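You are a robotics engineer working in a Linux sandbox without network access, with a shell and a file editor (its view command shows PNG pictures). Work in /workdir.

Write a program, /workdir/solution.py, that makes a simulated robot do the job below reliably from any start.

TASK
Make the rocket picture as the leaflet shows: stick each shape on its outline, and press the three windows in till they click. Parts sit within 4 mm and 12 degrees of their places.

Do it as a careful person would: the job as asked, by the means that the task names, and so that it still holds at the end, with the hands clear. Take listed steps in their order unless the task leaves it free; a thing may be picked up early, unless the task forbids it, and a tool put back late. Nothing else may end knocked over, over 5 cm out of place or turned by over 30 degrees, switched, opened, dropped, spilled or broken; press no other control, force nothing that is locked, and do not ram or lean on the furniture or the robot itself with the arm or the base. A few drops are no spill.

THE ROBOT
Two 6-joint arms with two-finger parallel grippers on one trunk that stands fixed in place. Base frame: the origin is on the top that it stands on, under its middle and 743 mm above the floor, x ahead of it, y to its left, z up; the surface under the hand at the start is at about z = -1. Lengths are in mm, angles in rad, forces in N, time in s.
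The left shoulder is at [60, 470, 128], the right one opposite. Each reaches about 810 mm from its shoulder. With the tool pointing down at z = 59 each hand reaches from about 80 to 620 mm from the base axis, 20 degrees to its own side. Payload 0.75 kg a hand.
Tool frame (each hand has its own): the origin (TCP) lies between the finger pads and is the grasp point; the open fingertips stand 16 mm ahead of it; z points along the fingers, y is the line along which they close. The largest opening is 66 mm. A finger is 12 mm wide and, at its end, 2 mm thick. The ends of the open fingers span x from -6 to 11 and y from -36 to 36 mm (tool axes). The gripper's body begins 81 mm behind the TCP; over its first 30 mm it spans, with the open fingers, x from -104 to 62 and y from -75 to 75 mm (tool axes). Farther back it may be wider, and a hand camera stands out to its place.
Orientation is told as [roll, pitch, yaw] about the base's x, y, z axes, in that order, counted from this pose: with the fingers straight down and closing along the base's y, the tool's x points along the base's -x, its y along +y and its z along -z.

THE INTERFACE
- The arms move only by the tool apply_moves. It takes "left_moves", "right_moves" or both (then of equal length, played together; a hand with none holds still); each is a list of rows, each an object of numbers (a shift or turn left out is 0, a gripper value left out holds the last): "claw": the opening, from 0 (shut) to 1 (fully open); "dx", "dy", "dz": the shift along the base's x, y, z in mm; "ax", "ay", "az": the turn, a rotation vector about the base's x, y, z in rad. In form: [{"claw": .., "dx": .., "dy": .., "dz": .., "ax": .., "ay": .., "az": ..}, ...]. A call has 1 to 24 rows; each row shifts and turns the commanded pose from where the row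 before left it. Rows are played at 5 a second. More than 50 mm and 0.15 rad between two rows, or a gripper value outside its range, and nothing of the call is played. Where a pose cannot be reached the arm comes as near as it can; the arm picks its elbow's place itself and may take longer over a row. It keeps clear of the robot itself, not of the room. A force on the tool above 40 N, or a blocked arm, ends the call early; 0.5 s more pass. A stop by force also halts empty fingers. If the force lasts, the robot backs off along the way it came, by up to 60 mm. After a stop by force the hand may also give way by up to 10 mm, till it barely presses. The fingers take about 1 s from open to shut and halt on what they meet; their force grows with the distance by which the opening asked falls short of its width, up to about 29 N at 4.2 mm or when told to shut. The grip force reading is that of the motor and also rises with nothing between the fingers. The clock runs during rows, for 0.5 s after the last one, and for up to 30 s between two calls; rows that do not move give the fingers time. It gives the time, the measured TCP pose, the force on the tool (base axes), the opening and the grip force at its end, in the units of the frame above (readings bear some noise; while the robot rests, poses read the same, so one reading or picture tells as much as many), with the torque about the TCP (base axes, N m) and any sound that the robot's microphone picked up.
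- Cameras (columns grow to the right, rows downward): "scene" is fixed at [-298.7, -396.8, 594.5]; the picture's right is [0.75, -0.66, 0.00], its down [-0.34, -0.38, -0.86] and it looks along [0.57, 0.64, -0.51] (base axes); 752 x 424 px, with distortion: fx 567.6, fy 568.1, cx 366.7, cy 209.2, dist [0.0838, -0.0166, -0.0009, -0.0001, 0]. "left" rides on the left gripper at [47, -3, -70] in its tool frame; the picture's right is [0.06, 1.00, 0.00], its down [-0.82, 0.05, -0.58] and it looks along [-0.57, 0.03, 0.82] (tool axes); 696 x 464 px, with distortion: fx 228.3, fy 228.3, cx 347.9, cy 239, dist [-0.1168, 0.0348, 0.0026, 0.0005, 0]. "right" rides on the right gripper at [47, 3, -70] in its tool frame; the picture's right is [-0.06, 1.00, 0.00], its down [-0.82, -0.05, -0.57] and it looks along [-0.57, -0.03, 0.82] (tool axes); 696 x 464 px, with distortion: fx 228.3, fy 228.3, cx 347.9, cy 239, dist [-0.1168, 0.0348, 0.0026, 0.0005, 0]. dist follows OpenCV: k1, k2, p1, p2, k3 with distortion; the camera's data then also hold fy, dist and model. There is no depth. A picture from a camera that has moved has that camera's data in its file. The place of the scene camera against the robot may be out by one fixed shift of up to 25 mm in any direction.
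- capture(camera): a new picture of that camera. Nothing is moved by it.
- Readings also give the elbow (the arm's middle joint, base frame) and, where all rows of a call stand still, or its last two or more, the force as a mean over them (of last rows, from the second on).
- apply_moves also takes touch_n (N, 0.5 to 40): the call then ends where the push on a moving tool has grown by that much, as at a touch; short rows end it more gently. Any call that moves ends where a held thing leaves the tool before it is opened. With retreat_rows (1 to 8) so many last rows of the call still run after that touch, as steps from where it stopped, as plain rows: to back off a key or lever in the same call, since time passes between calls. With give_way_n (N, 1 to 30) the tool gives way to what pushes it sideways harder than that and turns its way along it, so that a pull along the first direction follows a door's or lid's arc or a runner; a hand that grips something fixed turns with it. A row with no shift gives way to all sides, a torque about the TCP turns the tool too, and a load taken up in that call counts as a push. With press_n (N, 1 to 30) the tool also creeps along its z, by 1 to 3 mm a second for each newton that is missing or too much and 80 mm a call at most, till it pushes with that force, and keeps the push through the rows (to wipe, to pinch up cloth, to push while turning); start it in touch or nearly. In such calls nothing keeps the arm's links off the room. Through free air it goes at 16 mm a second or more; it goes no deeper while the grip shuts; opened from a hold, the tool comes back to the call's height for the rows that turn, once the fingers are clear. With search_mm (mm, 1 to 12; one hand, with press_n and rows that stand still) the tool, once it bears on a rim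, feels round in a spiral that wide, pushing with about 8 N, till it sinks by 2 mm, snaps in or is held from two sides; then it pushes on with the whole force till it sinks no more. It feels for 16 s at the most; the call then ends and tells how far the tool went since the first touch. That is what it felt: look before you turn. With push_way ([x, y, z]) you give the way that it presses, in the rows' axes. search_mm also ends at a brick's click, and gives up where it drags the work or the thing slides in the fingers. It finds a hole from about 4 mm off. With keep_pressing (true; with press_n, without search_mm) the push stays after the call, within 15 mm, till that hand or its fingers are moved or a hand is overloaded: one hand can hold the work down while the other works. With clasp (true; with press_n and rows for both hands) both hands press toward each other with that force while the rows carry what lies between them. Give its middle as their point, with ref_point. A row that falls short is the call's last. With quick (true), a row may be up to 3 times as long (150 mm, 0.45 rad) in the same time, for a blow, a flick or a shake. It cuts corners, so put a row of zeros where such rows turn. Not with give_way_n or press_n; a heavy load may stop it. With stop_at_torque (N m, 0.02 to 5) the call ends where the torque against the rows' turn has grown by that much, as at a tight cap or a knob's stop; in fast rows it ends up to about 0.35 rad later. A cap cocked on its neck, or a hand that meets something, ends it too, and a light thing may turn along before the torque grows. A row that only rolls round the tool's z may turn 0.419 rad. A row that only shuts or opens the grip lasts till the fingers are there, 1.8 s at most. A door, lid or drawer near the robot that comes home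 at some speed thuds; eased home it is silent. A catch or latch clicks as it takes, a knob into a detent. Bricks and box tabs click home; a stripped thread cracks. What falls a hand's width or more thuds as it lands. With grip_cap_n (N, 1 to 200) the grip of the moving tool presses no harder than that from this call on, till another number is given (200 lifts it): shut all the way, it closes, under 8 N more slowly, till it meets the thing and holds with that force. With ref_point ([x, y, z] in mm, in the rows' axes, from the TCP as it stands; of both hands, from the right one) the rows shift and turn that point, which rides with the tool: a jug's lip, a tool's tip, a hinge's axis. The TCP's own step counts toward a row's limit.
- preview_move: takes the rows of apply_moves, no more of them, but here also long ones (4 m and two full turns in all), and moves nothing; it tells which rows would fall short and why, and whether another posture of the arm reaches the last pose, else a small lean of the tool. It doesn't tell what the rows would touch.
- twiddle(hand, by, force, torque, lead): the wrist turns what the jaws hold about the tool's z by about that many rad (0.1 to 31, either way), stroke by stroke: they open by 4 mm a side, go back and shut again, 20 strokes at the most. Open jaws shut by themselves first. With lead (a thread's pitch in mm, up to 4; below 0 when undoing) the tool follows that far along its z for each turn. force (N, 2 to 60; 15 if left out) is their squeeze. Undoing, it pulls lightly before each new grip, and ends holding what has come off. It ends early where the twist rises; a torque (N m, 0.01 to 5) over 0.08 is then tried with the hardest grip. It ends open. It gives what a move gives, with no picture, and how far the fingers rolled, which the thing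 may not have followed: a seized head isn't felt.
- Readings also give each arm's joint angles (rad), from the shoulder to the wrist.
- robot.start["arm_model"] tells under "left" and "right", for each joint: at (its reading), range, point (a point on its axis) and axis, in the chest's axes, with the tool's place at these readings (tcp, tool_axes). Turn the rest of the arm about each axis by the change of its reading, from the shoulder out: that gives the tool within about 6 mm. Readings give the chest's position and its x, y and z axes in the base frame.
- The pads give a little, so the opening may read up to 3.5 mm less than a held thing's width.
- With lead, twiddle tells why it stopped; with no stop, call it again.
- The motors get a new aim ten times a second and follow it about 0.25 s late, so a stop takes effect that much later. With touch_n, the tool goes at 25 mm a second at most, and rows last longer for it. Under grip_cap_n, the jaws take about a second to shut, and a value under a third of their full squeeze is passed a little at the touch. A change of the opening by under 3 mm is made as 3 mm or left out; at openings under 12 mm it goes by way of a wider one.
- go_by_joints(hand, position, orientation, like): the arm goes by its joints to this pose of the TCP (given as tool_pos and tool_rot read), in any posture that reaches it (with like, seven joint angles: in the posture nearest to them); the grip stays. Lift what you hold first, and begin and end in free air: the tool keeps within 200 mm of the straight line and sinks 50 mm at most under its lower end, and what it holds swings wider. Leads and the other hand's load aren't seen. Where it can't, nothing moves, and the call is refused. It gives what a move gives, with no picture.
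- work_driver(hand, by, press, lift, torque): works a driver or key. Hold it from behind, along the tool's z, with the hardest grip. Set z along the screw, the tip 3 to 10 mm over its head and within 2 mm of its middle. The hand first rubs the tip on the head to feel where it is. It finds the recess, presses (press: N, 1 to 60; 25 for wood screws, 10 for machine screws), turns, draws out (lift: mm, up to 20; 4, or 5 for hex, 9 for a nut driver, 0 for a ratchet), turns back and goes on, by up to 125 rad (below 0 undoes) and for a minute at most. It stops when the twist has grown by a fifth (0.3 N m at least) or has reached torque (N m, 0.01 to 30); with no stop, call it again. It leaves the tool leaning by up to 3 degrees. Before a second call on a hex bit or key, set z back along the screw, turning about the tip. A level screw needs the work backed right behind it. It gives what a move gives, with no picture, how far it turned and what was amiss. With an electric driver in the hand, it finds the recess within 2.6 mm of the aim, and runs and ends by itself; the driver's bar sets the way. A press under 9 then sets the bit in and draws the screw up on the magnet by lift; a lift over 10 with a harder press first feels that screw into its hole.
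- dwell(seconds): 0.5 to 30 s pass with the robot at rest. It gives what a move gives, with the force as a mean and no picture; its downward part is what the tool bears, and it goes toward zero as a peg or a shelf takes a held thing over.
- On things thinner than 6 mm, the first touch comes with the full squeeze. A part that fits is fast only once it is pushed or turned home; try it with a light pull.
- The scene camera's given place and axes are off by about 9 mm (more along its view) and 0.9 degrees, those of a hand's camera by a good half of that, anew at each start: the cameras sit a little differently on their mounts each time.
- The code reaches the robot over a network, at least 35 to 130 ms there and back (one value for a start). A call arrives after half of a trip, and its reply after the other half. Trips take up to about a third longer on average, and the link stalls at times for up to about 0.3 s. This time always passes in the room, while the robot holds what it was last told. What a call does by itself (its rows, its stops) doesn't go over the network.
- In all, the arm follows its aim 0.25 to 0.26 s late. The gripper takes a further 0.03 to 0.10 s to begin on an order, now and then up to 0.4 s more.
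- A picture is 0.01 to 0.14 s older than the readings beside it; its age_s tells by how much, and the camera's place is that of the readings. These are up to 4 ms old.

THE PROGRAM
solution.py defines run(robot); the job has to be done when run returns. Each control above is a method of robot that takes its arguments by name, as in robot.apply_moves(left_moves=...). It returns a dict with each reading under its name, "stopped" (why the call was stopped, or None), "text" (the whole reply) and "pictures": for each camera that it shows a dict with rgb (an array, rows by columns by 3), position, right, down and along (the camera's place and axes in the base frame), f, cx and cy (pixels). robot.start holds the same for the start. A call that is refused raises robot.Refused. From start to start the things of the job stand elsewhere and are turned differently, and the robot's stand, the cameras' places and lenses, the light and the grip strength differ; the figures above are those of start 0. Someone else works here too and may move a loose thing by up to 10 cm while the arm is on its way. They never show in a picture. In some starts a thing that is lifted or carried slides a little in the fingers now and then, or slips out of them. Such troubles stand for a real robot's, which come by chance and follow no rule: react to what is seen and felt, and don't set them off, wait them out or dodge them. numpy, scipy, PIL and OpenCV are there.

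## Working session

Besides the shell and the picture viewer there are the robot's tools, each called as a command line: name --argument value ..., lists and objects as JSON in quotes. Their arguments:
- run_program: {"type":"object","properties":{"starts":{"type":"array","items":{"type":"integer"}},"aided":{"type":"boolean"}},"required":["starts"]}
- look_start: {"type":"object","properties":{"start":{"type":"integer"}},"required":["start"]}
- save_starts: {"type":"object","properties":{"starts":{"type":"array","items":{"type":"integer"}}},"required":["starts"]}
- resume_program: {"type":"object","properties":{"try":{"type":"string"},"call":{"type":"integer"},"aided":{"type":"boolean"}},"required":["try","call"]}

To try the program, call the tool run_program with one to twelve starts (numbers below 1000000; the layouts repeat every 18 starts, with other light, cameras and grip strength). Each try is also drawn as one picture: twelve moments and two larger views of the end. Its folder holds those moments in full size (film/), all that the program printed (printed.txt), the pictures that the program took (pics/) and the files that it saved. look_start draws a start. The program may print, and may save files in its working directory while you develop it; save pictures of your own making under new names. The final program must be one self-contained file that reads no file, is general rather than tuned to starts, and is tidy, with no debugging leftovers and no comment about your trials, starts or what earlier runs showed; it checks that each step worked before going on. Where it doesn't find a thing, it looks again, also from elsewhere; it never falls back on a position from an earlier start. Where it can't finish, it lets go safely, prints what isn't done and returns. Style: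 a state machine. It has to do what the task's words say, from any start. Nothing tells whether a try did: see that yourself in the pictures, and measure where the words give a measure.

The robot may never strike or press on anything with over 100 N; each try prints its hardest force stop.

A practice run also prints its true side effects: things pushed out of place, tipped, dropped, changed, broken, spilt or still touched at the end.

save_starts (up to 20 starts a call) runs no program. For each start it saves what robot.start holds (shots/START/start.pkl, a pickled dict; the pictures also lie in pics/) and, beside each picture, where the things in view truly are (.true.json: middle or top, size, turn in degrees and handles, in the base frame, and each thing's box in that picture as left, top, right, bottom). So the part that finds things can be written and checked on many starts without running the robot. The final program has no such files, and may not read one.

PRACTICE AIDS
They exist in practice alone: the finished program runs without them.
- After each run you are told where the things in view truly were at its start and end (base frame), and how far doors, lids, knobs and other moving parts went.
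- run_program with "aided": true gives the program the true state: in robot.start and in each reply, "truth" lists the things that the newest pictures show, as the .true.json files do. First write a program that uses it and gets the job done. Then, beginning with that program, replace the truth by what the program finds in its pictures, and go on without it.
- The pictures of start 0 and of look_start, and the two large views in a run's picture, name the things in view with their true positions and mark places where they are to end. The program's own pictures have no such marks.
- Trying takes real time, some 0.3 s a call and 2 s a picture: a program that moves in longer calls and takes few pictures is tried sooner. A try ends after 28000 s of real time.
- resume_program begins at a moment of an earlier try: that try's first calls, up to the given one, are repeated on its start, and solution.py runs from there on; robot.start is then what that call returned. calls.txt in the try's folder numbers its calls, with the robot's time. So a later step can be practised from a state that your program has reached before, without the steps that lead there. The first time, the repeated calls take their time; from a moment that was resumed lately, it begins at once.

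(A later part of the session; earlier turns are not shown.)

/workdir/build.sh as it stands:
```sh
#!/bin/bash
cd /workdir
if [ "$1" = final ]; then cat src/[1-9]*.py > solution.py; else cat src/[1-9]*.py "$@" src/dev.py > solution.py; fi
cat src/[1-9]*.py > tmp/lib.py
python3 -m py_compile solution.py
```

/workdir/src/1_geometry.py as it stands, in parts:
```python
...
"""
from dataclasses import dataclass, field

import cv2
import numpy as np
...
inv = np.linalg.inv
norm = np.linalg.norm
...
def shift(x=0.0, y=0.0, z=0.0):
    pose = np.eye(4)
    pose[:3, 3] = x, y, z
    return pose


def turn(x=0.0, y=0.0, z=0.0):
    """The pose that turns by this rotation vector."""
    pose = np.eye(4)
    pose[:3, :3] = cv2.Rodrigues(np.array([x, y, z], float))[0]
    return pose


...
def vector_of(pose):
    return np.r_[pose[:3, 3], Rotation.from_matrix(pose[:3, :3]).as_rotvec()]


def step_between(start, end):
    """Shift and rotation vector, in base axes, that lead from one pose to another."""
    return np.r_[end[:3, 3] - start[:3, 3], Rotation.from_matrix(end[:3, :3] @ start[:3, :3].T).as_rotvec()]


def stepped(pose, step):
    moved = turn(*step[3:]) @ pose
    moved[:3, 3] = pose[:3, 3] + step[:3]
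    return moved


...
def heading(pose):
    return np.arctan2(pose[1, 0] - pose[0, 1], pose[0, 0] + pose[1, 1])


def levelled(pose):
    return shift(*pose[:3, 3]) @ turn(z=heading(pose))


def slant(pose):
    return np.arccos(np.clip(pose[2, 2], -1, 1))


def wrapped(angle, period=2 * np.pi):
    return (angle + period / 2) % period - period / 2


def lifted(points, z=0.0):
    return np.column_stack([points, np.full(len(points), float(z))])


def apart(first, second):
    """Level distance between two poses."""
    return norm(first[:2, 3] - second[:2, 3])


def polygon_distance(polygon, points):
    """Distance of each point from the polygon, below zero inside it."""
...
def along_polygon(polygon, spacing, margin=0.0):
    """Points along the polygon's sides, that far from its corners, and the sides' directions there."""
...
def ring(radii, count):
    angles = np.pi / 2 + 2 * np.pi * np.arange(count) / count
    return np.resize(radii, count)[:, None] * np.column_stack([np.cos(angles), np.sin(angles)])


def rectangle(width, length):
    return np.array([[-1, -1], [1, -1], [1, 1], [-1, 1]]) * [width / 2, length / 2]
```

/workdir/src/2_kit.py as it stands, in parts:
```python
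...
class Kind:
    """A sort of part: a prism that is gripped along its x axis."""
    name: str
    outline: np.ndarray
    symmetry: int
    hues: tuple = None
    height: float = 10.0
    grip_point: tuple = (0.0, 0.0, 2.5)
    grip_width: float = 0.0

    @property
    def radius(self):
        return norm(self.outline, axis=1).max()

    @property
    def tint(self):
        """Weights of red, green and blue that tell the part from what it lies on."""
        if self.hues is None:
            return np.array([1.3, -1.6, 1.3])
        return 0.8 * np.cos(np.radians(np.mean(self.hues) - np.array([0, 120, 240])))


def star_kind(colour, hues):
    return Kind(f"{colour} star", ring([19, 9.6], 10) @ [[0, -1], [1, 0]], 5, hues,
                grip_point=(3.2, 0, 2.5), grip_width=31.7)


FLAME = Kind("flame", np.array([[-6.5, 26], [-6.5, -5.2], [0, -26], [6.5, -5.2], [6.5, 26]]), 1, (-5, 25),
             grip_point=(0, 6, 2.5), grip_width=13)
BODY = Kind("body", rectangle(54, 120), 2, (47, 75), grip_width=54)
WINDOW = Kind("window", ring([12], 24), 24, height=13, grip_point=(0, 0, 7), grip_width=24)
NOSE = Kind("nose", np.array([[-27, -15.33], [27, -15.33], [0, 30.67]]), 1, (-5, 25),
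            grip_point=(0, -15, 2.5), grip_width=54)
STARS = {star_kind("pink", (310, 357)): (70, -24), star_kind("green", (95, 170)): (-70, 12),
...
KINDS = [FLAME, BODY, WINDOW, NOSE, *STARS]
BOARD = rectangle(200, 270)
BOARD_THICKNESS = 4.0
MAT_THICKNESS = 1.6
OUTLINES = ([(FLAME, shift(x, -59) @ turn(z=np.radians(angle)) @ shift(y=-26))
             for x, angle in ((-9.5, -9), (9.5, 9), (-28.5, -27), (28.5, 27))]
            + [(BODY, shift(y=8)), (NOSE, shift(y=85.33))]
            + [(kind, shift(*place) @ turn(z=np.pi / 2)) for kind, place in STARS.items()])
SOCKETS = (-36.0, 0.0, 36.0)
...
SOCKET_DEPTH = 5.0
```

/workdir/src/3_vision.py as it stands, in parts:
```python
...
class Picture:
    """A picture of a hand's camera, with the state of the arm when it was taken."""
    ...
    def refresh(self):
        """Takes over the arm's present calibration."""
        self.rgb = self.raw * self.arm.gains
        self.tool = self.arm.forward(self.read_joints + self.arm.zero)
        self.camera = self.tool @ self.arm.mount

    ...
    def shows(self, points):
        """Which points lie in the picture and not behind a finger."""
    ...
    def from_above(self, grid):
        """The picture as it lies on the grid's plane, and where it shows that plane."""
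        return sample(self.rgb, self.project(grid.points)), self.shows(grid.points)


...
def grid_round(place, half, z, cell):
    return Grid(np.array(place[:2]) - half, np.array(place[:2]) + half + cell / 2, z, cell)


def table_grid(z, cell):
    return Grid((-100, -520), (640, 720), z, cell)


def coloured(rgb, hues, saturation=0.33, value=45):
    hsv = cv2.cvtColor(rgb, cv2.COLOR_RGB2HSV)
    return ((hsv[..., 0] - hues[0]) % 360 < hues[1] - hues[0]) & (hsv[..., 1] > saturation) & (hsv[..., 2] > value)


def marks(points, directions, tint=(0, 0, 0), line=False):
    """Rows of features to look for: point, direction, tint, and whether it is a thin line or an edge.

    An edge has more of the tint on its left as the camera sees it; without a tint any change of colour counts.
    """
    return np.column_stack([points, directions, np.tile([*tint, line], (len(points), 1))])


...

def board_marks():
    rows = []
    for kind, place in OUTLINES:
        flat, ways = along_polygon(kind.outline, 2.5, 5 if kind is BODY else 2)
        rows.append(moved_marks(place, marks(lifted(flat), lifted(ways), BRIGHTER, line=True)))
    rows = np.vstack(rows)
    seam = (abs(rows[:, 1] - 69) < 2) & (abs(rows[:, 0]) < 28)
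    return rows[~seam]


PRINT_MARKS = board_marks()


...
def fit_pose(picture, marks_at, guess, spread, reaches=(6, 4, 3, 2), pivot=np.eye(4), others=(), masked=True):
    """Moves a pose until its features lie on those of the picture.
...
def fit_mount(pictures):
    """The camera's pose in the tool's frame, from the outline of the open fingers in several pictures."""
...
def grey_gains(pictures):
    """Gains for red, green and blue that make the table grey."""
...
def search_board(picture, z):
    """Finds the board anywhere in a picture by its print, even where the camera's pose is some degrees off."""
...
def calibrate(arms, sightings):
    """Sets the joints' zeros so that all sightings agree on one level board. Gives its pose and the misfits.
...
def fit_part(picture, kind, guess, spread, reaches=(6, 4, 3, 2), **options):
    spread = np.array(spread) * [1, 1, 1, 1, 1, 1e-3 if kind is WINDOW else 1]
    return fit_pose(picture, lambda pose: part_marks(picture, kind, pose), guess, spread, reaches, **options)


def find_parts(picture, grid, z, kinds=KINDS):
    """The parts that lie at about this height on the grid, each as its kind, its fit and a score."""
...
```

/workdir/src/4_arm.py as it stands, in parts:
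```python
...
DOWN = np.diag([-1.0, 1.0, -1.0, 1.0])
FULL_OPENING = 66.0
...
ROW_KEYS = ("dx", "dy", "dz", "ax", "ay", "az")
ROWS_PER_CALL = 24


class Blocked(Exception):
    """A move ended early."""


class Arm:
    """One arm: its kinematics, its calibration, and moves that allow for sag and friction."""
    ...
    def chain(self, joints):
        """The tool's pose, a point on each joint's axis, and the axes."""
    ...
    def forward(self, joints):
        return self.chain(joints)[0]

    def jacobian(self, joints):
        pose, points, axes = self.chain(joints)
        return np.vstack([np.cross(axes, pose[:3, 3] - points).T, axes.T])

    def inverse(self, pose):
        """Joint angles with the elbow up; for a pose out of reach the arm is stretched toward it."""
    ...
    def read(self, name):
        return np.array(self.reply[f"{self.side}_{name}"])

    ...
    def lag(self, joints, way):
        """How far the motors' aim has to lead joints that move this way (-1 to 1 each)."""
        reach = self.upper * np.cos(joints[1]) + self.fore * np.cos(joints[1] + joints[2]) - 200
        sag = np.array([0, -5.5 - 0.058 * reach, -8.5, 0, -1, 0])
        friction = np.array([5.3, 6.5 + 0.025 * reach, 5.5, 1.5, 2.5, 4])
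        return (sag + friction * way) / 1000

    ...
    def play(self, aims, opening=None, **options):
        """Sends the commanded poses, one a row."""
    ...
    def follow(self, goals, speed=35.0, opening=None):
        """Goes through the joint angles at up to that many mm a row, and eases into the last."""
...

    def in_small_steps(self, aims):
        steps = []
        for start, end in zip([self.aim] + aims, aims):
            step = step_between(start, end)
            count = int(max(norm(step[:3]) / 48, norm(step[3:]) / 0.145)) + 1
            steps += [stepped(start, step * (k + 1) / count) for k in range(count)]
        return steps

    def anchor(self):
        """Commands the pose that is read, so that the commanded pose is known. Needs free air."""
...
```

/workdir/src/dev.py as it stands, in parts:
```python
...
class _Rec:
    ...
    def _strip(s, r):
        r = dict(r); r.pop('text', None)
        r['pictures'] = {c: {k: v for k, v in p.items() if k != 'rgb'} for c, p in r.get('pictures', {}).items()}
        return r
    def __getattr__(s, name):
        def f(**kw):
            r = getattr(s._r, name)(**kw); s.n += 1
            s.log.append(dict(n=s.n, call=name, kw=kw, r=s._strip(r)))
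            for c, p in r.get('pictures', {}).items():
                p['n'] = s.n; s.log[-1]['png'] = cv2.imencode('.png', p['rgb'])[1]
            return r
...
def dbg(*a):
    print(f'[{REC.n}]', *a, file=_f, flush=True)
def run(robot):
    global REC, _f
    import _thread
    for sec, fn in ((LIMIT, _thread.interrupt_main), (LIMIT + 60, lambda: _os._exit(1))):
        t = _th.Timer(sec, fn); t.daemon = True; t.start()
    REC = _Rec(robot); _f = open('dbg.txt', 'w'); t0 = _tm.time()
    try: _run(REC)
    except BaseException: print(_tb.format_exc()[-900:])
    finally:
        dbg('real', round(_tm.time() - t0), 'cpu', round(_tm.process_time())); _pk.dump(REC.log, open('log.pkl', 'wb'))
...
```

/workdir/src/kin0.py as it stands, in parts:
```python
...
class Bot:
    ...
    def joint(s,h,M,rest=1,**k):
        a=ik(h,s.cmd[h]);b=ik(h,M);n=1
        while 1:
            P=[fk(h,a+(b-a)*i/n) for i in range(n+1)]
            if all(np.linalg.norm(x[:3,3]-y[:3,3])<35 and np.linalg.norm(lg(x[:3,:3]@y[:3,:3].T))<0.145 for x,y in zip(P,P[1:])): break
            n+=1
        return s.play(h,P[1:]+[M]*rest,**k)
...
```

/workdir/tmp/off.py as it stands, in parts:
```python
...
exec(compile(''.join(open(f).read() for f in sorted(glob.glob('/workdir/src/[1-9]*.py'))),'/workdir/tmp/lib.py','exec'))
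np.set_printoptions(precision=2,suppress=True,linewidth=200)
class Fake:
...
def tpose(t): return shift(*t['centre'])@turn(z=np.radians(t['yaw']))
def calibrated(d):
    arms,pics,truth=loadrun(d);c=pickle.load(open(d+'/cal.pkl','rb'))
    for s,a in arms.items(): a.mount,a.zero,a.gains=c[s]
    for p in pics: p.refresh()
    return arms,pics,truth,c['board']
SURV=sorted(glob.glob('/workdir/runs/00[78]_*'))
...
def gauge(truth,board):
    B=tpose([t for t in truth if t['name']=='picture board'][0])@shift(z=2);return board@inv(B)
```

View /workdir/tmp/a.png

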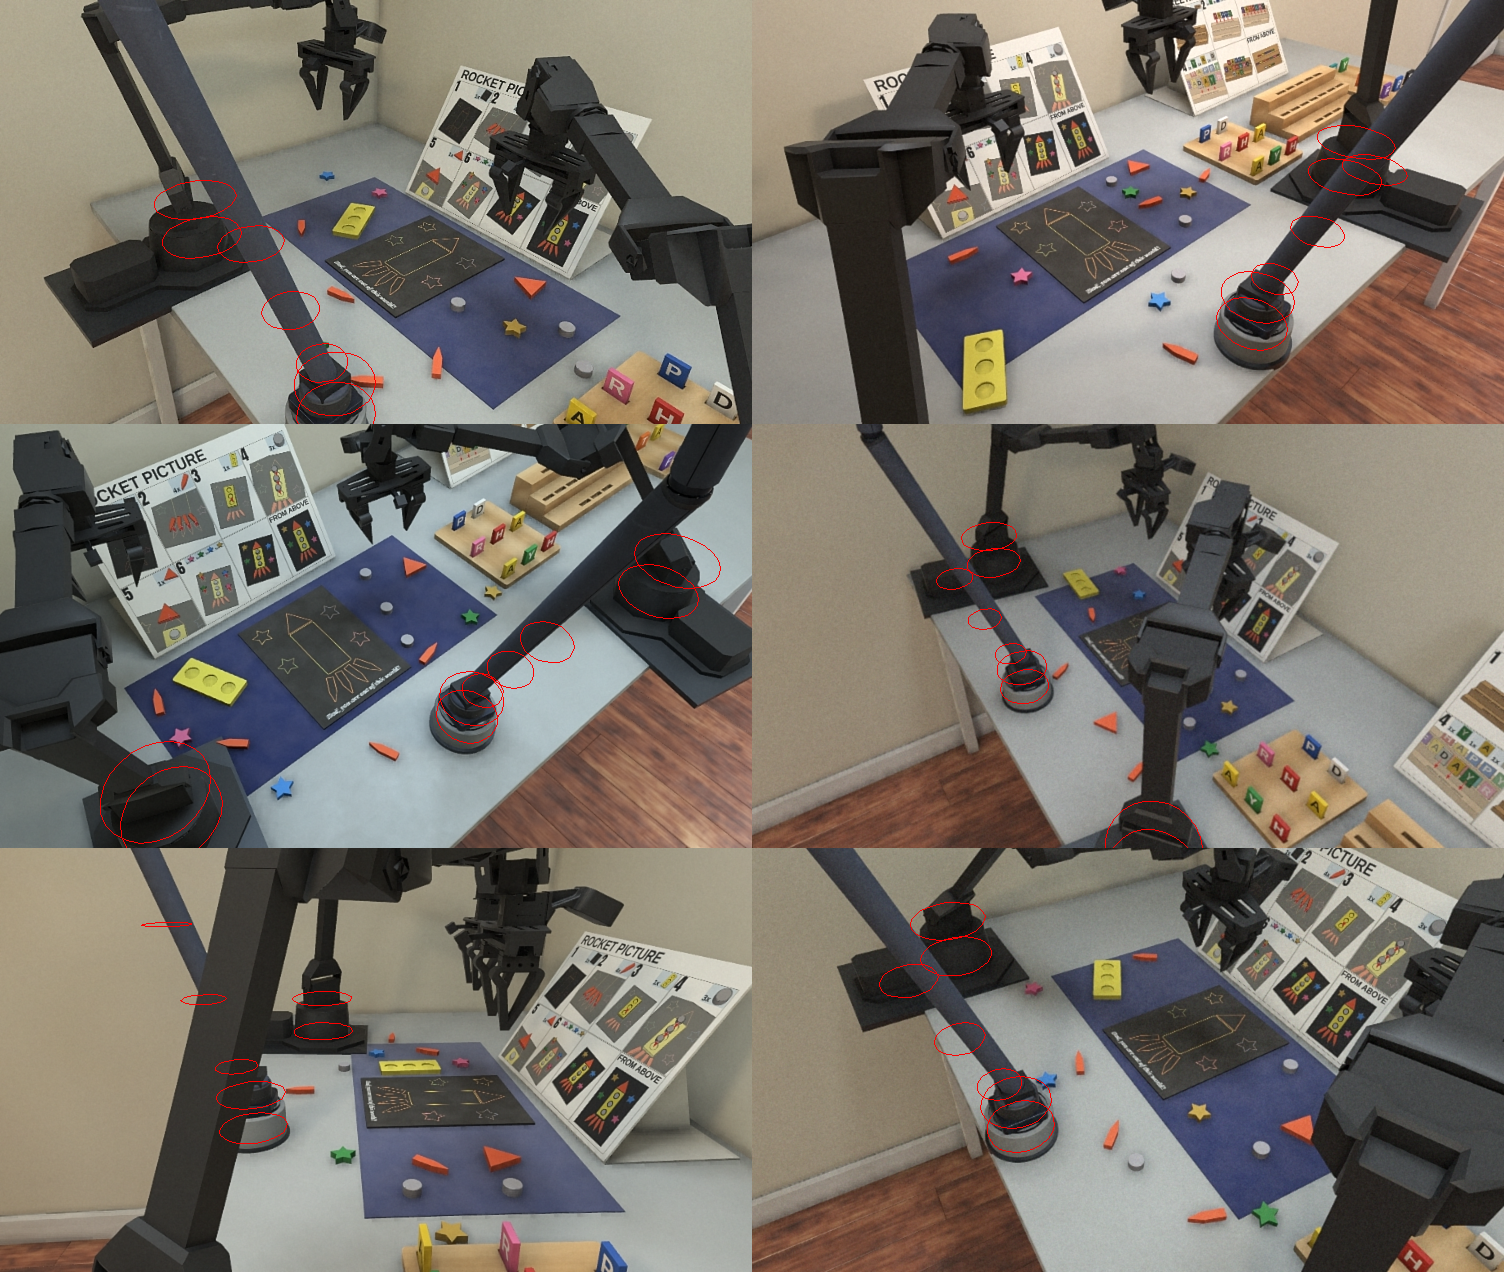

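```bash
cd /workdir && python3 - <<'E'
s=open('src/1_geometry.py').read()
s=s.replace("from dataclasses import dataclass, field\n","from dataclasses import dataclass\nfrom enum import Enum, auto\n")
open('src/1_geometry.py','w').write(s)
s=open('src/4_arm.py').read()
s=s.replace('''ROWS_PER_CALL = 24
''','''ROWS_PER_CALL = 24
FINGERTIPS = shift(3.3, 0, 16)
JOINT_RANGES = np.array([[-3.05, -3.19, 0.0, -3.05, 0.2, -3.05], [3.05, -0.155, 2.91, 3.05, 2.199, 3.05]])
JOINT_STIFFNESS = np.array([350, 350, 400, 70, 70, 30]) * 1000.0
FINE_JOINTS = [1, 3, 4, 5]
''')
s=s.replace('''        pose, points, axes = self.chain(joints)
        return np.vstack([np.cross(axes, pose[:3, 3] - points).T, axes.T])''','''        """How the fingertips shift and turn with each joint."""
        pose, points, axes = self.chain(joints)
        return np.vstack([np.cross(axes, (pose @ FINGERTIPS)[:3, 3] - points).T, axes.T])''')
s=s.replace('''    def in_small_steps(self, aims):''','''    def nudge(self, step):
        """Shifts the fingertips a little and turns them about the vertical.

        The waist and the elbow stay still, because their friction makes small moves coarse.
        """
        joints, change = self.joints(), np.zeros(6)
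        change[FINE_JOINTS] = np.linalg.solve(self.jacobian(joints)[np.ix_([0, 1, 2, 5], FINE_JOINTS)], step)
        way = np.tanh(change / 0.0007)
        self.play(self.in_small_steps([self.forward(joints + share * change - self.zero + self.lag(joints, lead * way))
                                       for share, lead in ((0.5, 1), (0.9, 1), (1, 1), (1, 1), (1, 0))]))

    def settle(self, point, goal, yaw):
        """Nudges until a point that rides on the tool lies at the goal, with the tool at this heading."""
        for _ in range(4):
            step = np.r_[goal - carry(self.pose(), point), wrapped(yaw - heading(self.pose() @ DOWN))]
            dbg("  settle", step * [1, 1, 1, 57])
            if (abs(step) < [0.3, 0.3, 0.7, 0.012]).all():
                return
            self.nudge(np.clip(step, -6, 6))

    def push(self, force):
        """Presses straight down on what the tool touches."""
        joints = self.joints()
        load = -force * self.jacobian(joints)[2] / JOINT_STIFFNESS
        aim = self.forward(joints - self.zero + load + self.lag(joints, np.eye(6)[1] * (force > 0)))
        self.play(self.in_small_steps([stepped(self.aim, step_between(self.aim, aim) * share)
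                                       for share in (0.25, 0.5, 0.75, 1, 1, 1)]))
        dbg("  push", force, self.read("wrist_force"), step_between(self.forward(joints), self.pose())[:3])

    def set_fingers(self, opening, **options):
        self.play([self.aim] * 6, opening, **options)

    def in_small_steps(self, aims):''')
open('src/4_arm.py','w').write(s.rstrip('\n')+'\n\n\n')
s=open('src/2_kit.py').read()
s=s.replace('''    grip_point: tuple = (0.0, 0.0, 2.5)
''','''    grip_points: tuple = ((0, 0, 3),)
''').replace("grip_point=(3.2, 0, 2.5)","grip_points=((3.2, 0, 3),)").replace("grip_point=(0, 6, 2.5)","grip_points=((0, 2, 3), (0, 10, 4))").replace("grip_point=(0, 0, 7)","grip_points=((0, 0, 7.5),)").replace("grip_point=(0, -15, 2.5)","grip_points=((0, -13.5, 4),)")
s=s.replace("(47, 75), grip_width=54","(47, 75), grip_points=((0, 0, 3), (0, 20, 3), (0, -20, 3)), grip_width=54")
s=s.replace('''    @property
    def tint(self):''','''    @property
    def twins(self):
        """The turns that leave the part as it is."""
        return [turn(z=2 * np.pi * k / self.symmetry) for k in range(self.symmetry)]

    @property
    def tint(self):''').replace("ring([12], 24), 24,","ring([12], 24), 12,")
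open('src/2_kit.py','w').write(s)
s=open('src/3_vision.py').read()
open('src/3_vision.py','w').write(s.rstrip('\n')+'\n\n\n')
E
cat > src/5_scene.py <<'E'
# ------------------------------------------------------------------------------------------------- scene

MAT_HUES, WOOD_HUES = (222, 250), (27, 42)
LEAFLET_GAP, LEAFLET_LEAN, LEAFLET_HEIGHT = 10.0, 0.46, 275.0
TRAY_HEIGHT, TILE_HEIGHT, TILE_INSET = 12.0, 52.0, 8.0


@dataclass(eq=False)
class Part:
    kind: Kind
    pose: np.ndarray
    score: float = 0.0


class Scene:
    """What is on the table: the board, the parts, and the things to keep clear of."""

    def __init__(self, board, pictures, arms):
        self.board = board
        self.floor = board[2, 3] - BOARD_THICKNESS - MAT_THICKNESS / 2
        self.loose, self.stuck = [], []
        grid = table_grid(self.floor, 3)
        plans = [picture.from_above(grid) for picture in pictures]

        def patches(hues, width):
            votes = sum(np.where(coloured(rgb, hues, 0.2), 1, -1) * shown for rgb, shown in plans)
            mask = cv2.morphologyEx((votes > 0).astype(np.uint8), cv2.MORPH_CLOSE, np.ones((5, 5)))
            cv2.fillPoly(mask, cv2.findContours(mask, cv2.RETR_EXTERNAL, cv2.CHAIN_APPROX_SIMPLE)[0], 1)
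            mask = cv2.morphologyEx(mask, cv2.MORPH_OPEN, np.ones((width, width)))
            return [grid.place(cv2.convexHull(contour)[:, 0])
                    for contour in cv2.findContours(mask, cv2.RETR_EXTERNAL, cv2.CHAIN_APPROX_SIMPLE)[0]]

        mat = np.vstack(patches(MAT_HUES, 7) or [carry(board, lifted(BOARD))[:, :2]])
        self.mat = cv2.boxPoints(cv2.minAreaRect(mat.astype(np.float32))).astype(float)
        sides = np.roll(self.mat, 1, 0) - self.mat
        self.ahead = max(sides / norm(sides, axis=1, keepdims=True), key=lambda way: way[0])
        self.blocks = [(ring([54], 16), 0, 68), (ring([37], 16), 0, 105)]
        for arm in arms:
            self.blocks += [(ring([72], 16) + arm.shoulder[:2], 0, 120),
                            (rectangle(400, 220) + arm.shoulder[:2] - [95, 0], 0, 14)]
        for tray in patches(WOOD_HUES, 15):
            self.blocks += [(tray, 0, TRAY_HEIGHT), (tray, TILE_INSET, TILE_HEIGHT)]

    def clearance(self, points):
        """How far each point is from the robot's mast and feet, the tray, and the leaflets behind the mat."""
        height = points[:, 2] - self.floor
        before = (self.mat @ self.ahead).max() + LEAFLET_GAP - points[:, :2] @ self.ahead
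        gaps = [np.maximum(before * np.cos(LEAFLET_LEAN) + height * np.sin(LEAFLET_LEAN), height - LEAFLET_HEIGHT),
                np.hypot(points[:, 0] + 0.3 * (height - 70), points[:, 1]) - 27]
        gaps += [np.maximum(polygon_distance(polygon, points) + inset, height - top)
                 for polygon, inset, top in self.blocks]
        return np.min(gaps, 0)

    def parts(self, without=None):
        """The kind and pose of each part, loose or stuck."""
        return ([(part.kind, part.pose) for part in self.loose if part is not without]
                + [(part.kind, self.board @ part.pose) for part in self.stuck if part is not without])

    def room(self, points, without):
        """The least level gap between these points and the board or the parts that reach up to them."""
        gap = 50.0
        for kind, pose in self.parts(without) + [(SLAB, self.board @ shift(z=-BOARD_THICKNESS))]:
            local = carry(inv(pose), points)
            near = (local[:, 2] < kind.height + 0.5) & (norm(local[:, :2], axis=1) < kind.radius + gap)
            if near.any():
                gap = min(gap, polygon_distance(kind.outline, local[near]).min())
        return gap

    def sightings(self, picture, grid, kinds=KINDS):
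        """The loose parts that a picture shows."""
        stuck = [self.board @ part.pose for part in self.stuck]
        return [Part(kind, fit.pose, score) for kind, fit, score in find_parts(picture, grid, self.floor, kinds)
                if self.clearance(fit.pose[None, :3, 3] + [0, 0, 20])[0] > 2
                and all(apart(fit.pose, pose) > 12 for pose in stuck)]

    def take_stock(self, pictures, wanted):
        """Finds the loose parts anew: of each kind as many as are wanted, those on which most pictures agree."""
        grid = table_grid(self.floor + WINDOW.height, 2)
        seen = [part for picture in pictures for part in self.sightings(picture, grid, set(wanted))]
        merged = []
        for part in sorted(seen, key=lambda each: -each.score):
            same = next((other for other in merged if apart(other.pose, part.pose) < 20), None)
            if same is None:
                merged.append(Part(part.kind, part.pose, part.score ** 4))
            elif same.kind is part.kind:
                same.score += part.score ** 4
        merged.sort(key=lambda part: -part.score)
        self.loose = [part for kind in KINDS
                      for part in [each for each in merged if each.kind is kind][:wanted.count(kind)]]
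        for part in self.loose:
            part.pose = shift(*part.pose[:2, 3], self.ground(part.pose)) @ turn(z=heading(part.pose))

    def ground(self, pose):
        """The height of what lies under this place: board, mat or table."""
        place = pose[None, :3, 3]
        if polygon_distance(BOARD, carry(inv(self.board), place))[0] < 0:
            return self.board[2, 3]
        return self.floor - MAT_THICKNESS / 2 * np.clip(polygon_distance(self.mat, place)[0] / 10 - 1, -1, 1)

    def free_spots(self, part):
        """Level places with room for a part and the fingers round it."""
        spots = []
        for x in range(120, 461, 20):
            for y in range(-300, 301, 20):
                point = np.array([[x, y, self.floor]])
                gap = min(self.room(point, part), self.clearance(point)[0],
                          abs(polygon_distance(self.mat, point)[0]) + 20)
                if gap > min(part.kind.radius, 32) + 12:
                    spots.append(shift(x, y, self.ground(shift(x, y))))
        return spots


E
cat > src/6_plan.py <<'E'
# ---------------------------------------------------------------------------------------------- planning

HOVER = shift(z=38)
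PICK_MARGIN, RELEASE_MARGIN = 4.5, 2.0
HAND_OUTLINE = np.array([[-110, -30], [-35, -77], [35, -77], [68, -28], [68, 28], [35, 77], [-35, 77], [-110, 30]])
HAND_POINTS = np.vstack([lifted(np.vstack([HAND_OUTLINE, along_polygon(HAND_OUTLINE, 30)[0]]), z) for z in (-78, -135)]
                        + [lifted(ring([50], 10), -200), [[62, -20, -58], [62, 20, -58]]])


def finger_points(opening):
    """Points on the outside of both fingers, in the tool's frame."""
    return np.array([[x, side * (opening / 2 + y), 16 - back]
                     for back in (0, 3, 7, 12, 25, 45, 70) for side in (1, -1)
                     for x in (-1.5 - 0.36 * back, 3.3, 8.1 + 0.21 * back) for y in (0.1 * back, 2.3 + 0.42 * back)])


def grips(kind):
    """The poses of the tool in a part's frame by which it can be held, each with a cost."""
    for rank, point in enumerate(kind.grip_points):
        for yaw in (np.pi / 2, -np.pi / 2)[:1 + kind.symmetry % 2]:
            for pitch in (0, 0.2, -0.2, 0.4, -0.4, 0.6, -0.6):
                grip = shift(*point) @ shift(z=3 * abs(pitch)) @ turn(z=yaw) @ turn(y=pitch) @ DOWN @ inv(FINGERTIPS)
                yield grip, 3 * (rank > 0) + (60 if kind is WINDOW else 20) * pitch ** 2


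def shortage(margin, least, ample):
    """A cost that is nil for an ample margin, rises to 10 at the least one, and is endless below that."""
    return np.inf if margin < least else 10 * (max(ample - margin, 0) / (ample - least)) ** 2


@dataclass
class Plan:
    """Which arm holds a part how, and where it puts it down."""
    cost: float
    arm: Arm = None
    grip: np.ndarray = None
    source: np.ndarray = None
    goal: np.ndarray = None
    final: bool = True


def cheapest(plans):
    return min(plans, key=lambda plan: plan.cost, default=Plan(np.inf))


class Planner:
    def __init__(self, scene, arms):
        self.scene, self.arms = scene, arms

    def arm_clearance(self, arm, joints):
        tool, points, _ = arm.chain(joints)
        gaps = self.scene.clearance(np.vstack([np.linspace(points[2], points[3], 6), carry(tool, HAND_POINTS)]))
        return min(gaps[:6].min() - 40, gaps[6:].min())

    def posture_cost(self, arm, tool):
        joints = arm.inverse(tool)
        cost = (shortage(joints[2], 0.2, 0.7) + shortage(min(*(joints - JOINT_RANGES[0]), *(JOINT_RANGES[1] - joints)), 0.08, 0.3)
                + shortage(arm.upper * np.cos(joints[1]), -140, -40) + 0.1 * joints[5] ** 2)
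        return cost if cost == np.inf else cost + shortage(self.arm_clearance(arm, joints), 5, 35)

    def cost(self, arm, tool, part, margin):
        """How awkward it is to have the hand at a part, with the fingers that far off it, and above it."""
        cost = (self.posture_cost(arm, tool) + self.posture_cost(arm, HOVER @ tool)) / 2
        if cost == np.inf:
            return cost
        fingers = carry(tool, finger_points(part.kind.grip_width + 2 * margin))
        return (cost + shortage(self.scene.clearance(fingers).min(), -2, 12)
                + shortage(self.scene.room(fingers, part), -2, 4))

    def best_twin(self, arm, part, pose, grip, margin):
        """The cost and the pose of the best of the like poses of a part."""
        options = [(self.cost(arm, pose @ twin @ grip, part, margin), pose @ twin) for twin in part.kind.twins]
        return min(options, key=lambda option: option[0])

    def picks(self, part, pose):
        plans = []
        for arm in self.arms:
            for grip, extra in grips(part.kind):
                cost, source = self.best_twin(arm, part, pose, grip, PICK_MARGIN)
                there = step_between(arm.pose(), HOVER @ source @ grip)
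                plans.append(Plan(cost + extra - (norm(there[:3]) < 30 and norm(there[3:]) < 0.15), arm, grip, source))
        return sorted(plans, key=lambda plan: plan.cost)

    def transfer(self, part, picks, goal):
        """The best of the picks for bringing the part to the goal."""
        best = Plan(np.inf)
        for pick in picks:
            if pick.cost >= best.cost:
                break
            cost, twin = self.best_twin(pick.arm, part, goal, pick.grip, RELEASE_MARGIN)
            best = cheapest([best, Plan(pick.cost + cost, pick.arm, pick.grip, pick.source, twin)])
        return best

    def plan(self, part, goal):
        """Straight to the goal if that goes well, else to a free spot from which the part can be taken on."""
        picks = self.picks(part, part.pose)
        plans = [self.transfer(part, picks, goal)]
        if plans[0].cost > picks[0].cost + 14:
            middle = shift(230, 60 * picks[0].arm.sign)
            for spot in sorted(self.scene.free_spots(part), key=lambda each: apart(each, middle))[:9:3]:
                for quarter in range(4 if part.kind.symmetry < 5 else 1):
                    stop = spot @ turn(z=quarter * np.pi / 2)
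                    first = self.transfer(part, picks, stop)
                    if first.cost + 8 < cheapest(plans).cost:
                        first.cost += 8 + self.transfer(part, self.picks(part, stop), goal).cost
                        first.final = False
                        plans.append(first)
        return cheapest(plans)

    @staticmethod
    def leg(arm, start, end):
        """Joint angles on the way between two poses, on which the tool does not dip."""
        first, last = arm.inverse(start), arm.inverse(end)
        count = int(max(norm(end[:3, 3] - start[:3, 3]) / 28, abs(last - first).max() / 0.1)) + 1
        way = []
        for share in np.arange(1, count + 1) / count:
            pose = arm.forward(first + (last - first) * share)
            pose[2, 3] = max(pose[2, 3], start[2, 3] + (end[2, 3] - start[2, 3]) * share)
            way.append(arm.inverse(pose))
        return way

    def route(self, arm, goal):
        """Joint angles along a free way to the goal: the direct one, or else a higher one nearer to the arm."""
        start, options = arm.pose(), []
        load = np.vstack([finger_points(FULL_OPENING)[::5], lifted(ring([35], 8), 22)])

        def margin(joints):
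            return min(self.arm_clearance(arm, joints), self.scene.clearance(carry(arm.forward(joints), load)).min())

        needed = min(20, margin(arm.joints()) - 2, margin(arm.inverse(goal)) - 2)
        hub = arm.inverse(shift(270, 170 * arm.sign, 130) @ DOWN)
        hub[5] = (arm.joints()[5] + arm.inverse(goal)[5]) / 2
        up, over = (shift(z=max(0, 105 - pose[2, 3])) @ pose for pose in (start, goal))
        for stops in ([], [up, over], [up, arm.forward(hub), over]):
            way = [joints for a, b in zip([start] + stops, stops + [goal]) for joints in self.leg(arm, a, b)]
            options.append((min(map(margin, way)), way))
            if options[-1][0] >= needed:
                break
        return max(options, key=lambda option: option[0])[1]


E
cat > src/7_job.py <<'E'
# ----------------------------------------------------------------------------------------------- the job

TRIES_PER_STEP = 8
GRIP_FORCE, STICK_FORCE = 16, 8


class State(Enum):
    SURVEY = auto()
    CHOOSE = auto()
    SEARCH = auto()
    INSPECT = auto()
    PICK = auto()
    CARRY = auto()
    LAY_DOWN = auto()
    STICK = auto()
    INSERT = auto()
    CHECK = auto()
    FINISH = auto()
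    DONE = auto()


@dataclass(eq=False)
class Step:
    """One part to fit: a window's place is in the body's frame, any other in the board's."""
    kind: Kind
    place: np.ndarray
    tries: int = 0
    done: bool = False


class Job:
    """The state machine. Each state is the method of its name and returns the next state."""

    def __init__(self, robot):
        self.robot = robot
        self.arms = [Arm(robot, "left"), Arm(robot, "right")]
        self.steps = [Step(*outline) for outline in OUTLINES]
        self.steps[5:5] = [Step(WINDOW, shift(0, y, BODY.height - SOCKET_DEPTH)) for y in SOCKETS]
        self.scene = self.planner = self.step = self.part = self.plan = self.held = None

    def run(self):
        state = State.SURVEY
        while state is not State.DONE:
            dbg(state.name, self.step and self.step.kind.name)
            state = getattr(self, state.name.lower())()

    def look(self, arm):
        return Picture(self.robot.capture(camera=arm.side)["pictures"][arm.side], arm)

    def travel(self, arm, goal, opening=None):
        for other in self.arms:
            if other is not arm and apart(other.pose(), other.home) > 20:
                other.follow(self.planner.route(other, other.home), 45, FULL_OPENING)
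        arm.follow(self.planner.route(arm, goal), 45, opening)

    @staticmethod
    def table_views(arm):
        return [shift(x, y * arm.sign, z) @ turn(y=pitch) @ DOWN
                for x, y, z, pitch in ((380, 330, 240, -0.15), (270, 230, 240, 0), (150, 170, 220, 0.3))]

    @staticmethod
    def board_views(arm, board):
        way = np.r_[board[:2, 3] - arm.shoulder[:2], 0]
        distance, bearing = norm(way), np.arctan2(way[1], way[0])
        for reach, height, yaw in ((470, 400, 0), (530, 330, bearing), (390, 350, bearing + 1.3 * arm.sign)):
            reach = min(reach, distance + 60)
            lean = min(0.8 * np.arctan2(distance - reach, height), 0.5)
            yield (shift(*(arm.shoulder + way * reach / distance)[:2], height)
                   @ turn(*np.cross(way / distance, [0, 0, lean])) @ turn(z=yaw) @ shift(z=-arm.hand) @ DOWN)

    def tour(self, arm, views):
        pictures = []
        for view in views:
            arm.follow([arm.inverse(view)], opening=FULL_OPENING)
            pictures.append(self.look(arm))
        return pictures

    def wanted(self):
        return [step.kind for step in self.steps if not step.done]

    def body(self):
        return next(part for part in self.scene.stuck if part.kind is BODY)

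    def goal(self):
        place = self.step.place
        if self.step.kind is WINDOW:
            place = self.body().pose @ place
        elif self.step.kind is NOSE:
            place = shift(y=1.5) @ place
        return self.scene.board @ place

    def survey(self):
        for arm in self.arms:
            arm.anchor()
        self.arms[1].follow([self.arms[1].inverse(self.arms[1].home)])
        pictures, sightings = [], []

        def sight_board(new):
            for picture in new:
                picture.refresh()
                pictures.append(picture)
                fit = search_board(picture, 0)
                if fit.count > 90 and fit.share > 0.6:
                    sightings.append((picture, inv(picture.camera) @ fit.pose, fit.information))

        for arm in self.arms:
            first = self.tour(arm, self.table_views(arm))
            arm.mount, _ = fit_mount(first)
            arm.gains = grey_gains(first)
            sight_board(first)
            board = sightings[-1][0].camera @ sightings[-1][1] if sightings else shift(330, 0)
            sight_board(self.tour(arm, [*self.board_views(arm, board), arm.home]))
        board, misfits = calibrate(self.arms, sightings)
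        dbg("cal", misfits)
        for picture in pictures:
            picture.refresh()
        self.scene = Scene(board, pictures, self.arms)
        self.planner = Planner(self.scene, self.arms)
        self.scene.take_stock(pictures, self.wanted())
        dbg_cal(self)
        return State.CHOOSE

    def choose(self):
        self.step = next((step for step in self.steps if not step.done), None)
        if self.step is None or self.step.tries >= TRIES_PER_STEP:
            return State.FINISH
        self.step.tries += 1
        options = [(self.planner.plan(part, self.goal()), part) for part in self.scene.loose
                   if part.kind is self.step.kind]
        self.plan, self.part = min(options, key=lambda option: option[0].cost, default=(Plan(np.inf), None))
        dbg("  plans", [(round(plan.cost, 1), plan.final) for plan, _ in options])
        return State.SEARCH if self.plan.cost == np.inf else State.INSPECT

    def search(self):
        pictures = []
        for arm in self.arms:
            views = self.table_views(arm)
            self.travel(arm, views[0], FULL_OPENING)
            pictures += self.tour(arm, [*views, *self.board_views(arm, self.scene.board), arm.home])
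        self.scene.take_stock(pictures, self.wanted())
        return State.CHOOSE

    def inspect(self):
        part = self.part
        for _ in range(3):
            arm = self.plan.arm
            self.travel(arm, HOVER @ self.plan.source @ self.plan.grip, FULL_OPENING)
            picture = self.look(arm)
            seen = self.scene.sightings(picture, grid_round(part.pose[:2, 3], 130, self.scene.floor + 13, 1.5), [part.kind])
            seen = [each for each in seen if all(apart(each.pose, pose) > 15 for _, pose in self.scene.parts(part))]
            dbg("  seen", [(vector_of(inv(part.pose) @ each.pose) * [1, 1, 1, 57, 57, 57], round(each.score, 2)) for each in seen])
            if not seen:
                self.scene.loose.remove(part)
                return State.SEARCH
            part.pose = levelled(max(seen, key=lambda each: each.score - apart(each.pose, part.pose) / 200).pose)
            self.plan = self.planner.plan(part, self.goal())
            if self.plan.cost == np.inf:
                break
            way = step_between(arm.pose(), HOVER @ self.plan.source @ self.plan.grip)
            if self.plan.arm is arm and norm(way[:3]) < 15 and norm(way[3:]) < 0.4:
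                return State.PICK
        return State.CHOOSE

    @staticmethod
    def approach(arm, tool, opening=None):
        """Comes straight down to a pose of the tool and settles the fingertips there."""
        arm.follow([arm.inverse(shift(z=14) @ tool)], 12, opening)
        arm.settle(FINGERTIPS[:3, 3], (shift(z=14) @ tool @ FINGERTIPS)[:3, 3], heading(tool @ DOWN))
        arm.follow([arm.inverse(shift(z=tool[2, 3] - arm.pose()[2, 3]) @ arm.pose())], 6)
        arm.settle(FINGERTIPS[:3, 3], (tool @ FINGERTIPS)[:3, 3], heading(tool @ DOWN))

    @staticmethod
    def rise(arm):
        arm.follow([arm.inverse(shift(z=z) @ arm.pose()) for z in (4, 12, 24, HOVER[2, 3])], 20)

    @staticmethod
    def touch_down(arm):
        start = arm.pose()[2, 3]
        for _ in range(6):
            before = arm.pose()[2, 3]
            arm.nudge([0, 0, -2, 0])
            dbg("  touch", round(start - arm.pose()[2, 3], 2), arm.read("wrist_force"))
            if before - arm.pose()[2, 3] < 0.7:
                break

    def pick(self):
        arm, kind = self.plan.arm, self.part.kind
        self.approach(arm, self.plan.source @ self.plan.grip, kind.grip_width + 2 * PICK_MARGIN)
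        dbg(self.look(arm) and "")
        arm.set_fingers(0, grip_cap_n=GRIP_FORCE)
        self.held = inv(arm.pose()) @ self.plan.source
        dbg("  grip", arm.read("opening"), arm.read("finger_force"))
        dbg(self.look(arm) and "")
        if abs(arm.read("opening") - kind.grip_width + 1) > 5:
            arm.set_fingers(kind.grip_width + 2 * PICK_MARGIN)
            self.rise(arm)
            return State.CHOOSE
        self.rise(arm)
        return State.CARRY

    def sight_held(self, picture):
        fit = fit_part(picture, self.part.kind, picture.tool @ self.held, [2, 2, 1, 0.03, 0.03, 0.1], (12, 8, 5, 3, 2))
        dbg("  held", vector_of(inv(picture.tool @ self.held) @ fit.pose) * [1, 1, 1, 57, 57, 57], fit.count, round(fit.share, 2), picture.opening)
        if fit.share > 0.5:
            self.held = inv(picture.tool) @ fit.pose
        return fit

    def sight_board(self, picture, others):
        pivot = shift(*carry(inv(self.scene.board), picture.tool[:3, 3])[:2])
        fit = fit_pose(picture, lambda pose: board_marks(picture, pose), self.scene.board, [4, 4, 2, 0.004, 0.004, 0.02], (12, 8, 5, 3, 2),
                       pivot, others + self.scene.parts(self.part))
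        dbg("  board", vector_of(inv(self.scene.board @ pivot) @ fit.pose @ pivot) * [1, 1, 1, 57, 57, 57], fit.count, round(fit.share, 2))
        if fit.share > 0.5:
            self.scene.board = levelled(fit.pose @ pivot) @ inv(pivot)
        return fit

    def carry(self):
        arm = self.plan.arm
        dbg(self.look(arm) and "")
        self.travel(arm, shift(z=28) @ self.plan.goal @ self.plan.grip)
        picture = self.look(arm)
        if arm.read("opening") < self.part.kind.grip_width - 8:
            return State.SEARCH
        fit = self.sight_held(picture)
        if not self.plan.final:
            return State.LAY_DOWN
        twin = inv(self.goal()) @ self.plan.goal
        self.sight_board(picture, [(self.part.kind, fit.pose)])
        self.plan.goal = self.goal() @ twin
        return State.INSERT if self.part.kind is WINDOW else State.STICK

    def let_go(self):
        arm = self.plan.arm
        arm.push(0)
        self.part.pose = levelled(arm.pose() @ self.held)
        arm.set_fingers(self.part.kind.grip_width + 2 * RELEASE_MARGIN)
        self.rise(arm)

    def lay_down(self):
        self.approach(self.plan.arm, shift(z=3) @ self.plan.goal @ inv(self.held))
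        self.touch_down(self.plan.arm)
        self.let_go()
        return State.CHOOSE

    def stick(self):
        arm = self.plan.arm
        self.approach(arm, shift(z=3) @ self.plan.goal @ inv(self.held))
        dbg(self.look(arm) and "")
        self.touch_down(arm)
        arm.push(STICK_FORCE)
        self.let_go()
        return State.CHECK

    def insert(self):
        arm = self.plan.arm
        self.approach(arm, shift(z=SOCKET_DEPTH + 3) @ self.plan.goal @ inv(self.held))
        dbg(self.look(arm) and "")
        self.touch_down(arm)
        for force in (8, 16, 24, 30):
            arm.push(force)
        dbg(self.look(arm) and "")
        self.let_go()
        return State.CHECK

    def check(self):
        arm, part = self.plan.arm, self.part
        arm.set_fingers(FULL_OPENING)
        picture = self.look(arm)
        self.sight_board(picture, [(part.kind, part.pose)])
        fit = fit_part(picture, part.kind, self.plan.goal, [3, 3, 0.5, 0.01, 0.01, 0.1], (10, 6, 4, 2, 2))
        dbg("  placed", vector_of(inv(self.goal()) @ fit.pose) * [1, 1, 1, 57, 57, 57], fit.count, round(fit.share, 2))
        self.scene.loose.remove(part)
        part.pose = levelled(inv(self.scene.board) @ fit.pose)
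        self.scene.stuck.append(part)
        self.step.done = True
        return State.CHOOSE

    def finish(self):
        for arm in self.arms:
            self.travel(arm, arm.home, FULL_OPENING)
        print("Not done:", [kind.name for kind in self.wanted()])
        return State.DONE


def run(robot):
    Job(robot).run()
E
python3 - <<'E'
s=open('/workdir/src/2_kit.py').read()
s=s.replace("MAT_THICKNESS = 1.6\n","MAT_THICKNESS = 1.6\nSLAB = Kind(\"board\", BOARD, 2, height=BOARD_THICKNESS)\n")
open('/workdir/src/2_kit.py','w').write(s)
s=open('/workdir/src/3_vision.py').read()
s=s.replace("def board_marks():","def print_marks():").replace("PRINT_MARKS = board_marks()\n",'''PRINT_MARKS = print_marks()


def board_marks(picture, pose):
    """The board's print, and its rim, which is darker in blue than the mat or the table."""
    eye = carry(inv(pose), picture.camera[:3, 3])
    flat, ways = along_polygon(BOARD, 5, 8)
    facing = ((eye[:2] - flat) * ways[:, ::-1] * [1, -1]).sum(1) > 0
    rim = marks(np.column_stack([flat, -BOARD_THICKNESS * facing]), lifted(ways), (0, 0, -1))
    return np.vstack([PRINT_MARKS, rim])
''')
open('/workdir/src/3_vision.py','w').write(s)
s=open('/workdir/src/dev.py').read()
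s=s.replace("            for c, p in r.get('pictures', {}).items():\n                p['n']","            ex = {k: v for k, v in r.items() if not k.startswith(('left_', 'right_', 'chest')) and k not in ('time', 'text', 'pictures', 'truth') and v}\n            if ex: dbg('  >>', ex)\n            for c, p in r.get('pictures', {}).items():\n                p['n']")
s=s.replace("r = dict(r); r.pop('text', None)","r = dict(r)")
s=s.replace("def run(robot):","""def dbg_cal(job):
    _pk.dump(dict({a.side: (a.mount, a.zero, a.gains) for a in job.arms}, board=job.scene.board), open('cal.pkl', 'wb'))
    dbg([(p.kind.name, p.pose[:2, 3].round().tolist(), round(float(p.score), 1)) for p in job.scene.loose])
def run(robot):""")
open('/workdir/src/dev.py','w').write(s)
s=open('/workdir/tmp/off.py').read()
s=s.replace("np.set_printoptions","dbg=lambda *a:None\nnp.set_printoptions")
open('/workdir/tmp/off.py','w').write(s)
E
cd tmp && cat > p1.py <<'E'
from off import *
def work(d):
    t0=time.time();arms,pics,truth,board=calibrated(d);A=list(arms.values());G=gauge(truth,board)
    j=Job(A[0].robot);j.arms=A;j.scene=sc=Scene(board,pics,A);j.planner=Planner(sc,A);sc.take_stock(pics,j.wanted())
    o=f"{d[-2:]} n={len(sc.loose)} minscore {min(p.score for p in sc.loose):.2f} maxerr {max(min(apart(G@tpose(t),p.pose) for t in truth) for p in sc.loose):.0f} "
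    for k in range(20):
        st=j.choose()
        if st is State.FINISH:break
        p=j.plan
        if st is State.SEARCH: o+=f' {j.step.kind.name[:2]}:NONE';j.step.done=True;continue
        o+=f" {j.step.kind.name[:2]}:{p.arm.side[0]}{p.cost:.0f}{'' if p.final else 'R'}{'/%.1f'%slant(p.grip@DOWN) if slant(p.grip@DOWN)>.1 else ''}"
        j.part.pose=p.goal
        if p.final: sc.loose.remove(j.part);j.part.pose=inv(board)@p.goal;sc.stuck.append(j.part);j.step.done=True
    return o+f' {time.time()-t0:.0f}s'
from multiprocessing import Pool
cv2.setNumThreads(1)
for o in Pool(2).imap(work,SURV):print(o)
E
OMP_NUM_THREADS=1 timeout 550 python3 p1.py
```

```text
18 n=13 minscore 0.58 maxerr 9  fl:l0 fl:l0 fl:l2/0.2 fl:l6/0.4 bo:l0 wi:l0 wi:r8R wi:l0 wi:l14/0.4 no:l2/0.2 pi:l1 gr:l0 bl:l0 go:l1/0.2 19s
19 n=13 minscore 0.15 maxerr 12  fl:r0 fl:l1 fl:r1 fl:l3/0.2 bo:l0 wi:r0 wi:l0 wi:r2/0.2 no:r7/0.2 pi:l1/0.2 gr:r3/0.4 bl:r0 go:r8/0.6 13s
20 n=13 minscore 0.23 maxerr 7  fl:l0 fl:l0 fl:r2/0.2 fl:l14/0.4 bo:l0 wi:l0 wi:r1 wi:r3/0.2 no:r5/0.2 pi:l1/0.2 gr:l1/0.2 bl:l4/0.4 go:l5/0.4 11s
21 n=13 minscore 0.32 maxerr 8  fl:l1 fl:l1 fl:l2/0.2 fl:l15/0.4 bo:l1 wi:l0 wi:l0 wi:l2/0.2 no:r10R no:l1 pi:l2/0.2 gr:l3/0.4 bl:l1/0.2 go:r8R go:l0 18s
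24 n=13 minscore 0.19 maxerr 8  fl:l0 fl:l0 fl:l3/0.4 fl:r3 bo:l0 wi:l0 wi:l0 wi:l10/0.4 no:r27R/0.6 no:l1 pi:l0 gr:l1/0.2 bl:l0 go:l0 16s
25 n=13 minscore 0.29 maxerr 7  fl:l0 fl:r0 fl:l3 fl:r1 bo:l0 wi:l0 wi:r3/0.2 wi:l11/0.4 no:r9/0.6 pi:l0 gr:r8/0.6 bl:l1/0.2 go:l13/0.6 14s
26 n=13 minscore 0.25 maxerr 8  fl:l0 fl:l1 fl:l1/0.2 fl:l4 bo:l0 wi:l0 wi:l10/0.4 wi:r8R wi:l0 no:l5/0.4 pi:l0 gr:l0 bl:l0 go:r9R go:l0 19s
28 n=13 minscore 0.44 maxerr 5  fl:l0 fl:l0 fl:l4/0.4 fl:r9/0.6 bo:l0 wi:l0 wi:r2/0.2 wi:r3/0.2 no:l2/0.2 pi:l0 gr:l3/0.2 bl:l0 go:r1/0.2 11s
32 n=13 minscore 0.52 maxerr 9  fl:l1 fl:l1 fl:l1/0.2 fl:l2/0.2 bo:l0 wi:l0 wi:r3/0.2 wi:r5/0.2 no:r11/0.6 pi:r1 gr:l3/0.4 bl:l1/0.2 go:l7/0.6 12s
33 n=13 minscore 0.26 maxerr 11  fl:l0 fl:l1 fl:r4/0.4 fl:l5/0.4 bo:l0 wi:r0 wi:r2 wi:r3/0.2 no:r4/0.4 pi:l0 gr:l2/0.2 bl:l1/0.2 go:l3/0.4 12s
34 n=13 minscore 0.20 maxerr 6  fl:l0 fl:l0 fl:l2 fl:l2 bo:l0 wi:r2 wi:r4/0.2 wi:l11/0.4 no:r7/0.4 pi:l0 gr:l3/0.4 bl:l0 go:r10/0.6 13s
35 n=13 minscore 0.43 maxerr 6  fl:l0 fl:r0 fl:l0 fl:r1 bo:l0 wi:l0 wi:l3/0.2 wi:r10/0.4 no:r14/0.6 pi:l1/0.2 gr:r8/0.6 bl:l1/0.2 go:l3/0.4 11s
36 n=13 minscore 0.22 maxerr 9  fl:l0 fl:l0 fl:l2/0.2 fl:l6/0.4 bo:l0 wi:l0 wi:r8R wi:l0 wi:r8R wi:l0 no:l2/0.2 pi:l1 gr:l0 bl:l0 go:l1/0.2 26s
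```

```bash
cd /workdir && ./build.sh
```

```text
(no output)
```

run_program --starts '[18]' --aided true

```text
start 18: the program ran to its end; ended at 927 s after 553 calls; force stops 0; side effects: none; picture: runs/009_start18/film.png
truly, at the start (base frame, mm): picture board middle [360.0, 184.0, -2.0], turned -94.0 degrees; rocket body middle [367.0, 362.0, 1.0], turned -60.0 degrees; nose cone middle [455.0, -9.0, 1.0], turned -115.0 degrees; flame shape middle [189.0, 193.0, -1.0], turned 14.0 degrees; flame shape middle [266.0, 408.0, 1.0], turned -37.0 degrees; flame shape middle [193.0, -18.0, 1.0], turned 127.0 degrees; flame shape middle [90.0, 27.0, -1.0], turned -136.0 degrees; star shape middle [335.0, -48.0, 1.0], turned 81.0 degrees; star shape middle [458.0, 561.0, -1.0], turned -80.0 degrees; star shape middle [82.0, 127.0, -1.0], turned 25.0 degrees; star shape middle [486.0, 411.0, 1.0], turned 127.0 degrees; window disc middle [394.0, -105.0, 2.0], turned 16.0 degrees; window disc middle [339.0, -164.0, 1.0], turned 89.0 degrees; window disc middle [315.0, 45.0, 2.0], turned 25.0 degrees; letter tile middle [322.0, -217.0, 21.0], turned -94.0 degrees; letter tile middle [237.0, -211.0, 21.0], turned -94.0 degrees
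truly, at the end (base frame, mm): picture board middle [359.0, 185.0, -2.0], turned -94.0 degrees; rocket body middle [369.0, 185.0, 5.0], turned -94.0 degrees; nose cone middle [457.0, 178.0, 5.0], turned -95.0 degrees; flame shape middle [281.0, 227.0, 5.0], turned -121.0 degrees; flame shape middle [274.0, 177.0, 5.0], turned -85.0 degrees; flame shape middle [280.0, 202.0, 5.0], turned -102.0 degrees; flame shape middle [278.0, 150.0, 5.0], turned -67.0 degrees; star shape middle [461.0, 248.0, 5.0], turned 50.0 degrees; star shape middle [422.0, 113.0, 5.0], turned -94.0 degrees; star shape middle [377.0, 254.0, 5.0], turned 50.0 degrees; star shape middle [334.0, 115.0, 5.0], turned -94.0 degrees; window disc middle [407.0, 182.0, 14.0], turned 43.0 degrees; window disc middle [369.0, 185.0, 14.0], turned 83.0 degrees; window disc middle [330.0, 187.0, 14.0], turned 32.0 degrees; letter tile middle [313.0, -341.0, 21.0], turned -94.0 degrees; letter stand middle [303.0, -554.0, 33.0], turned -94.0 degrees
Not done: []
```

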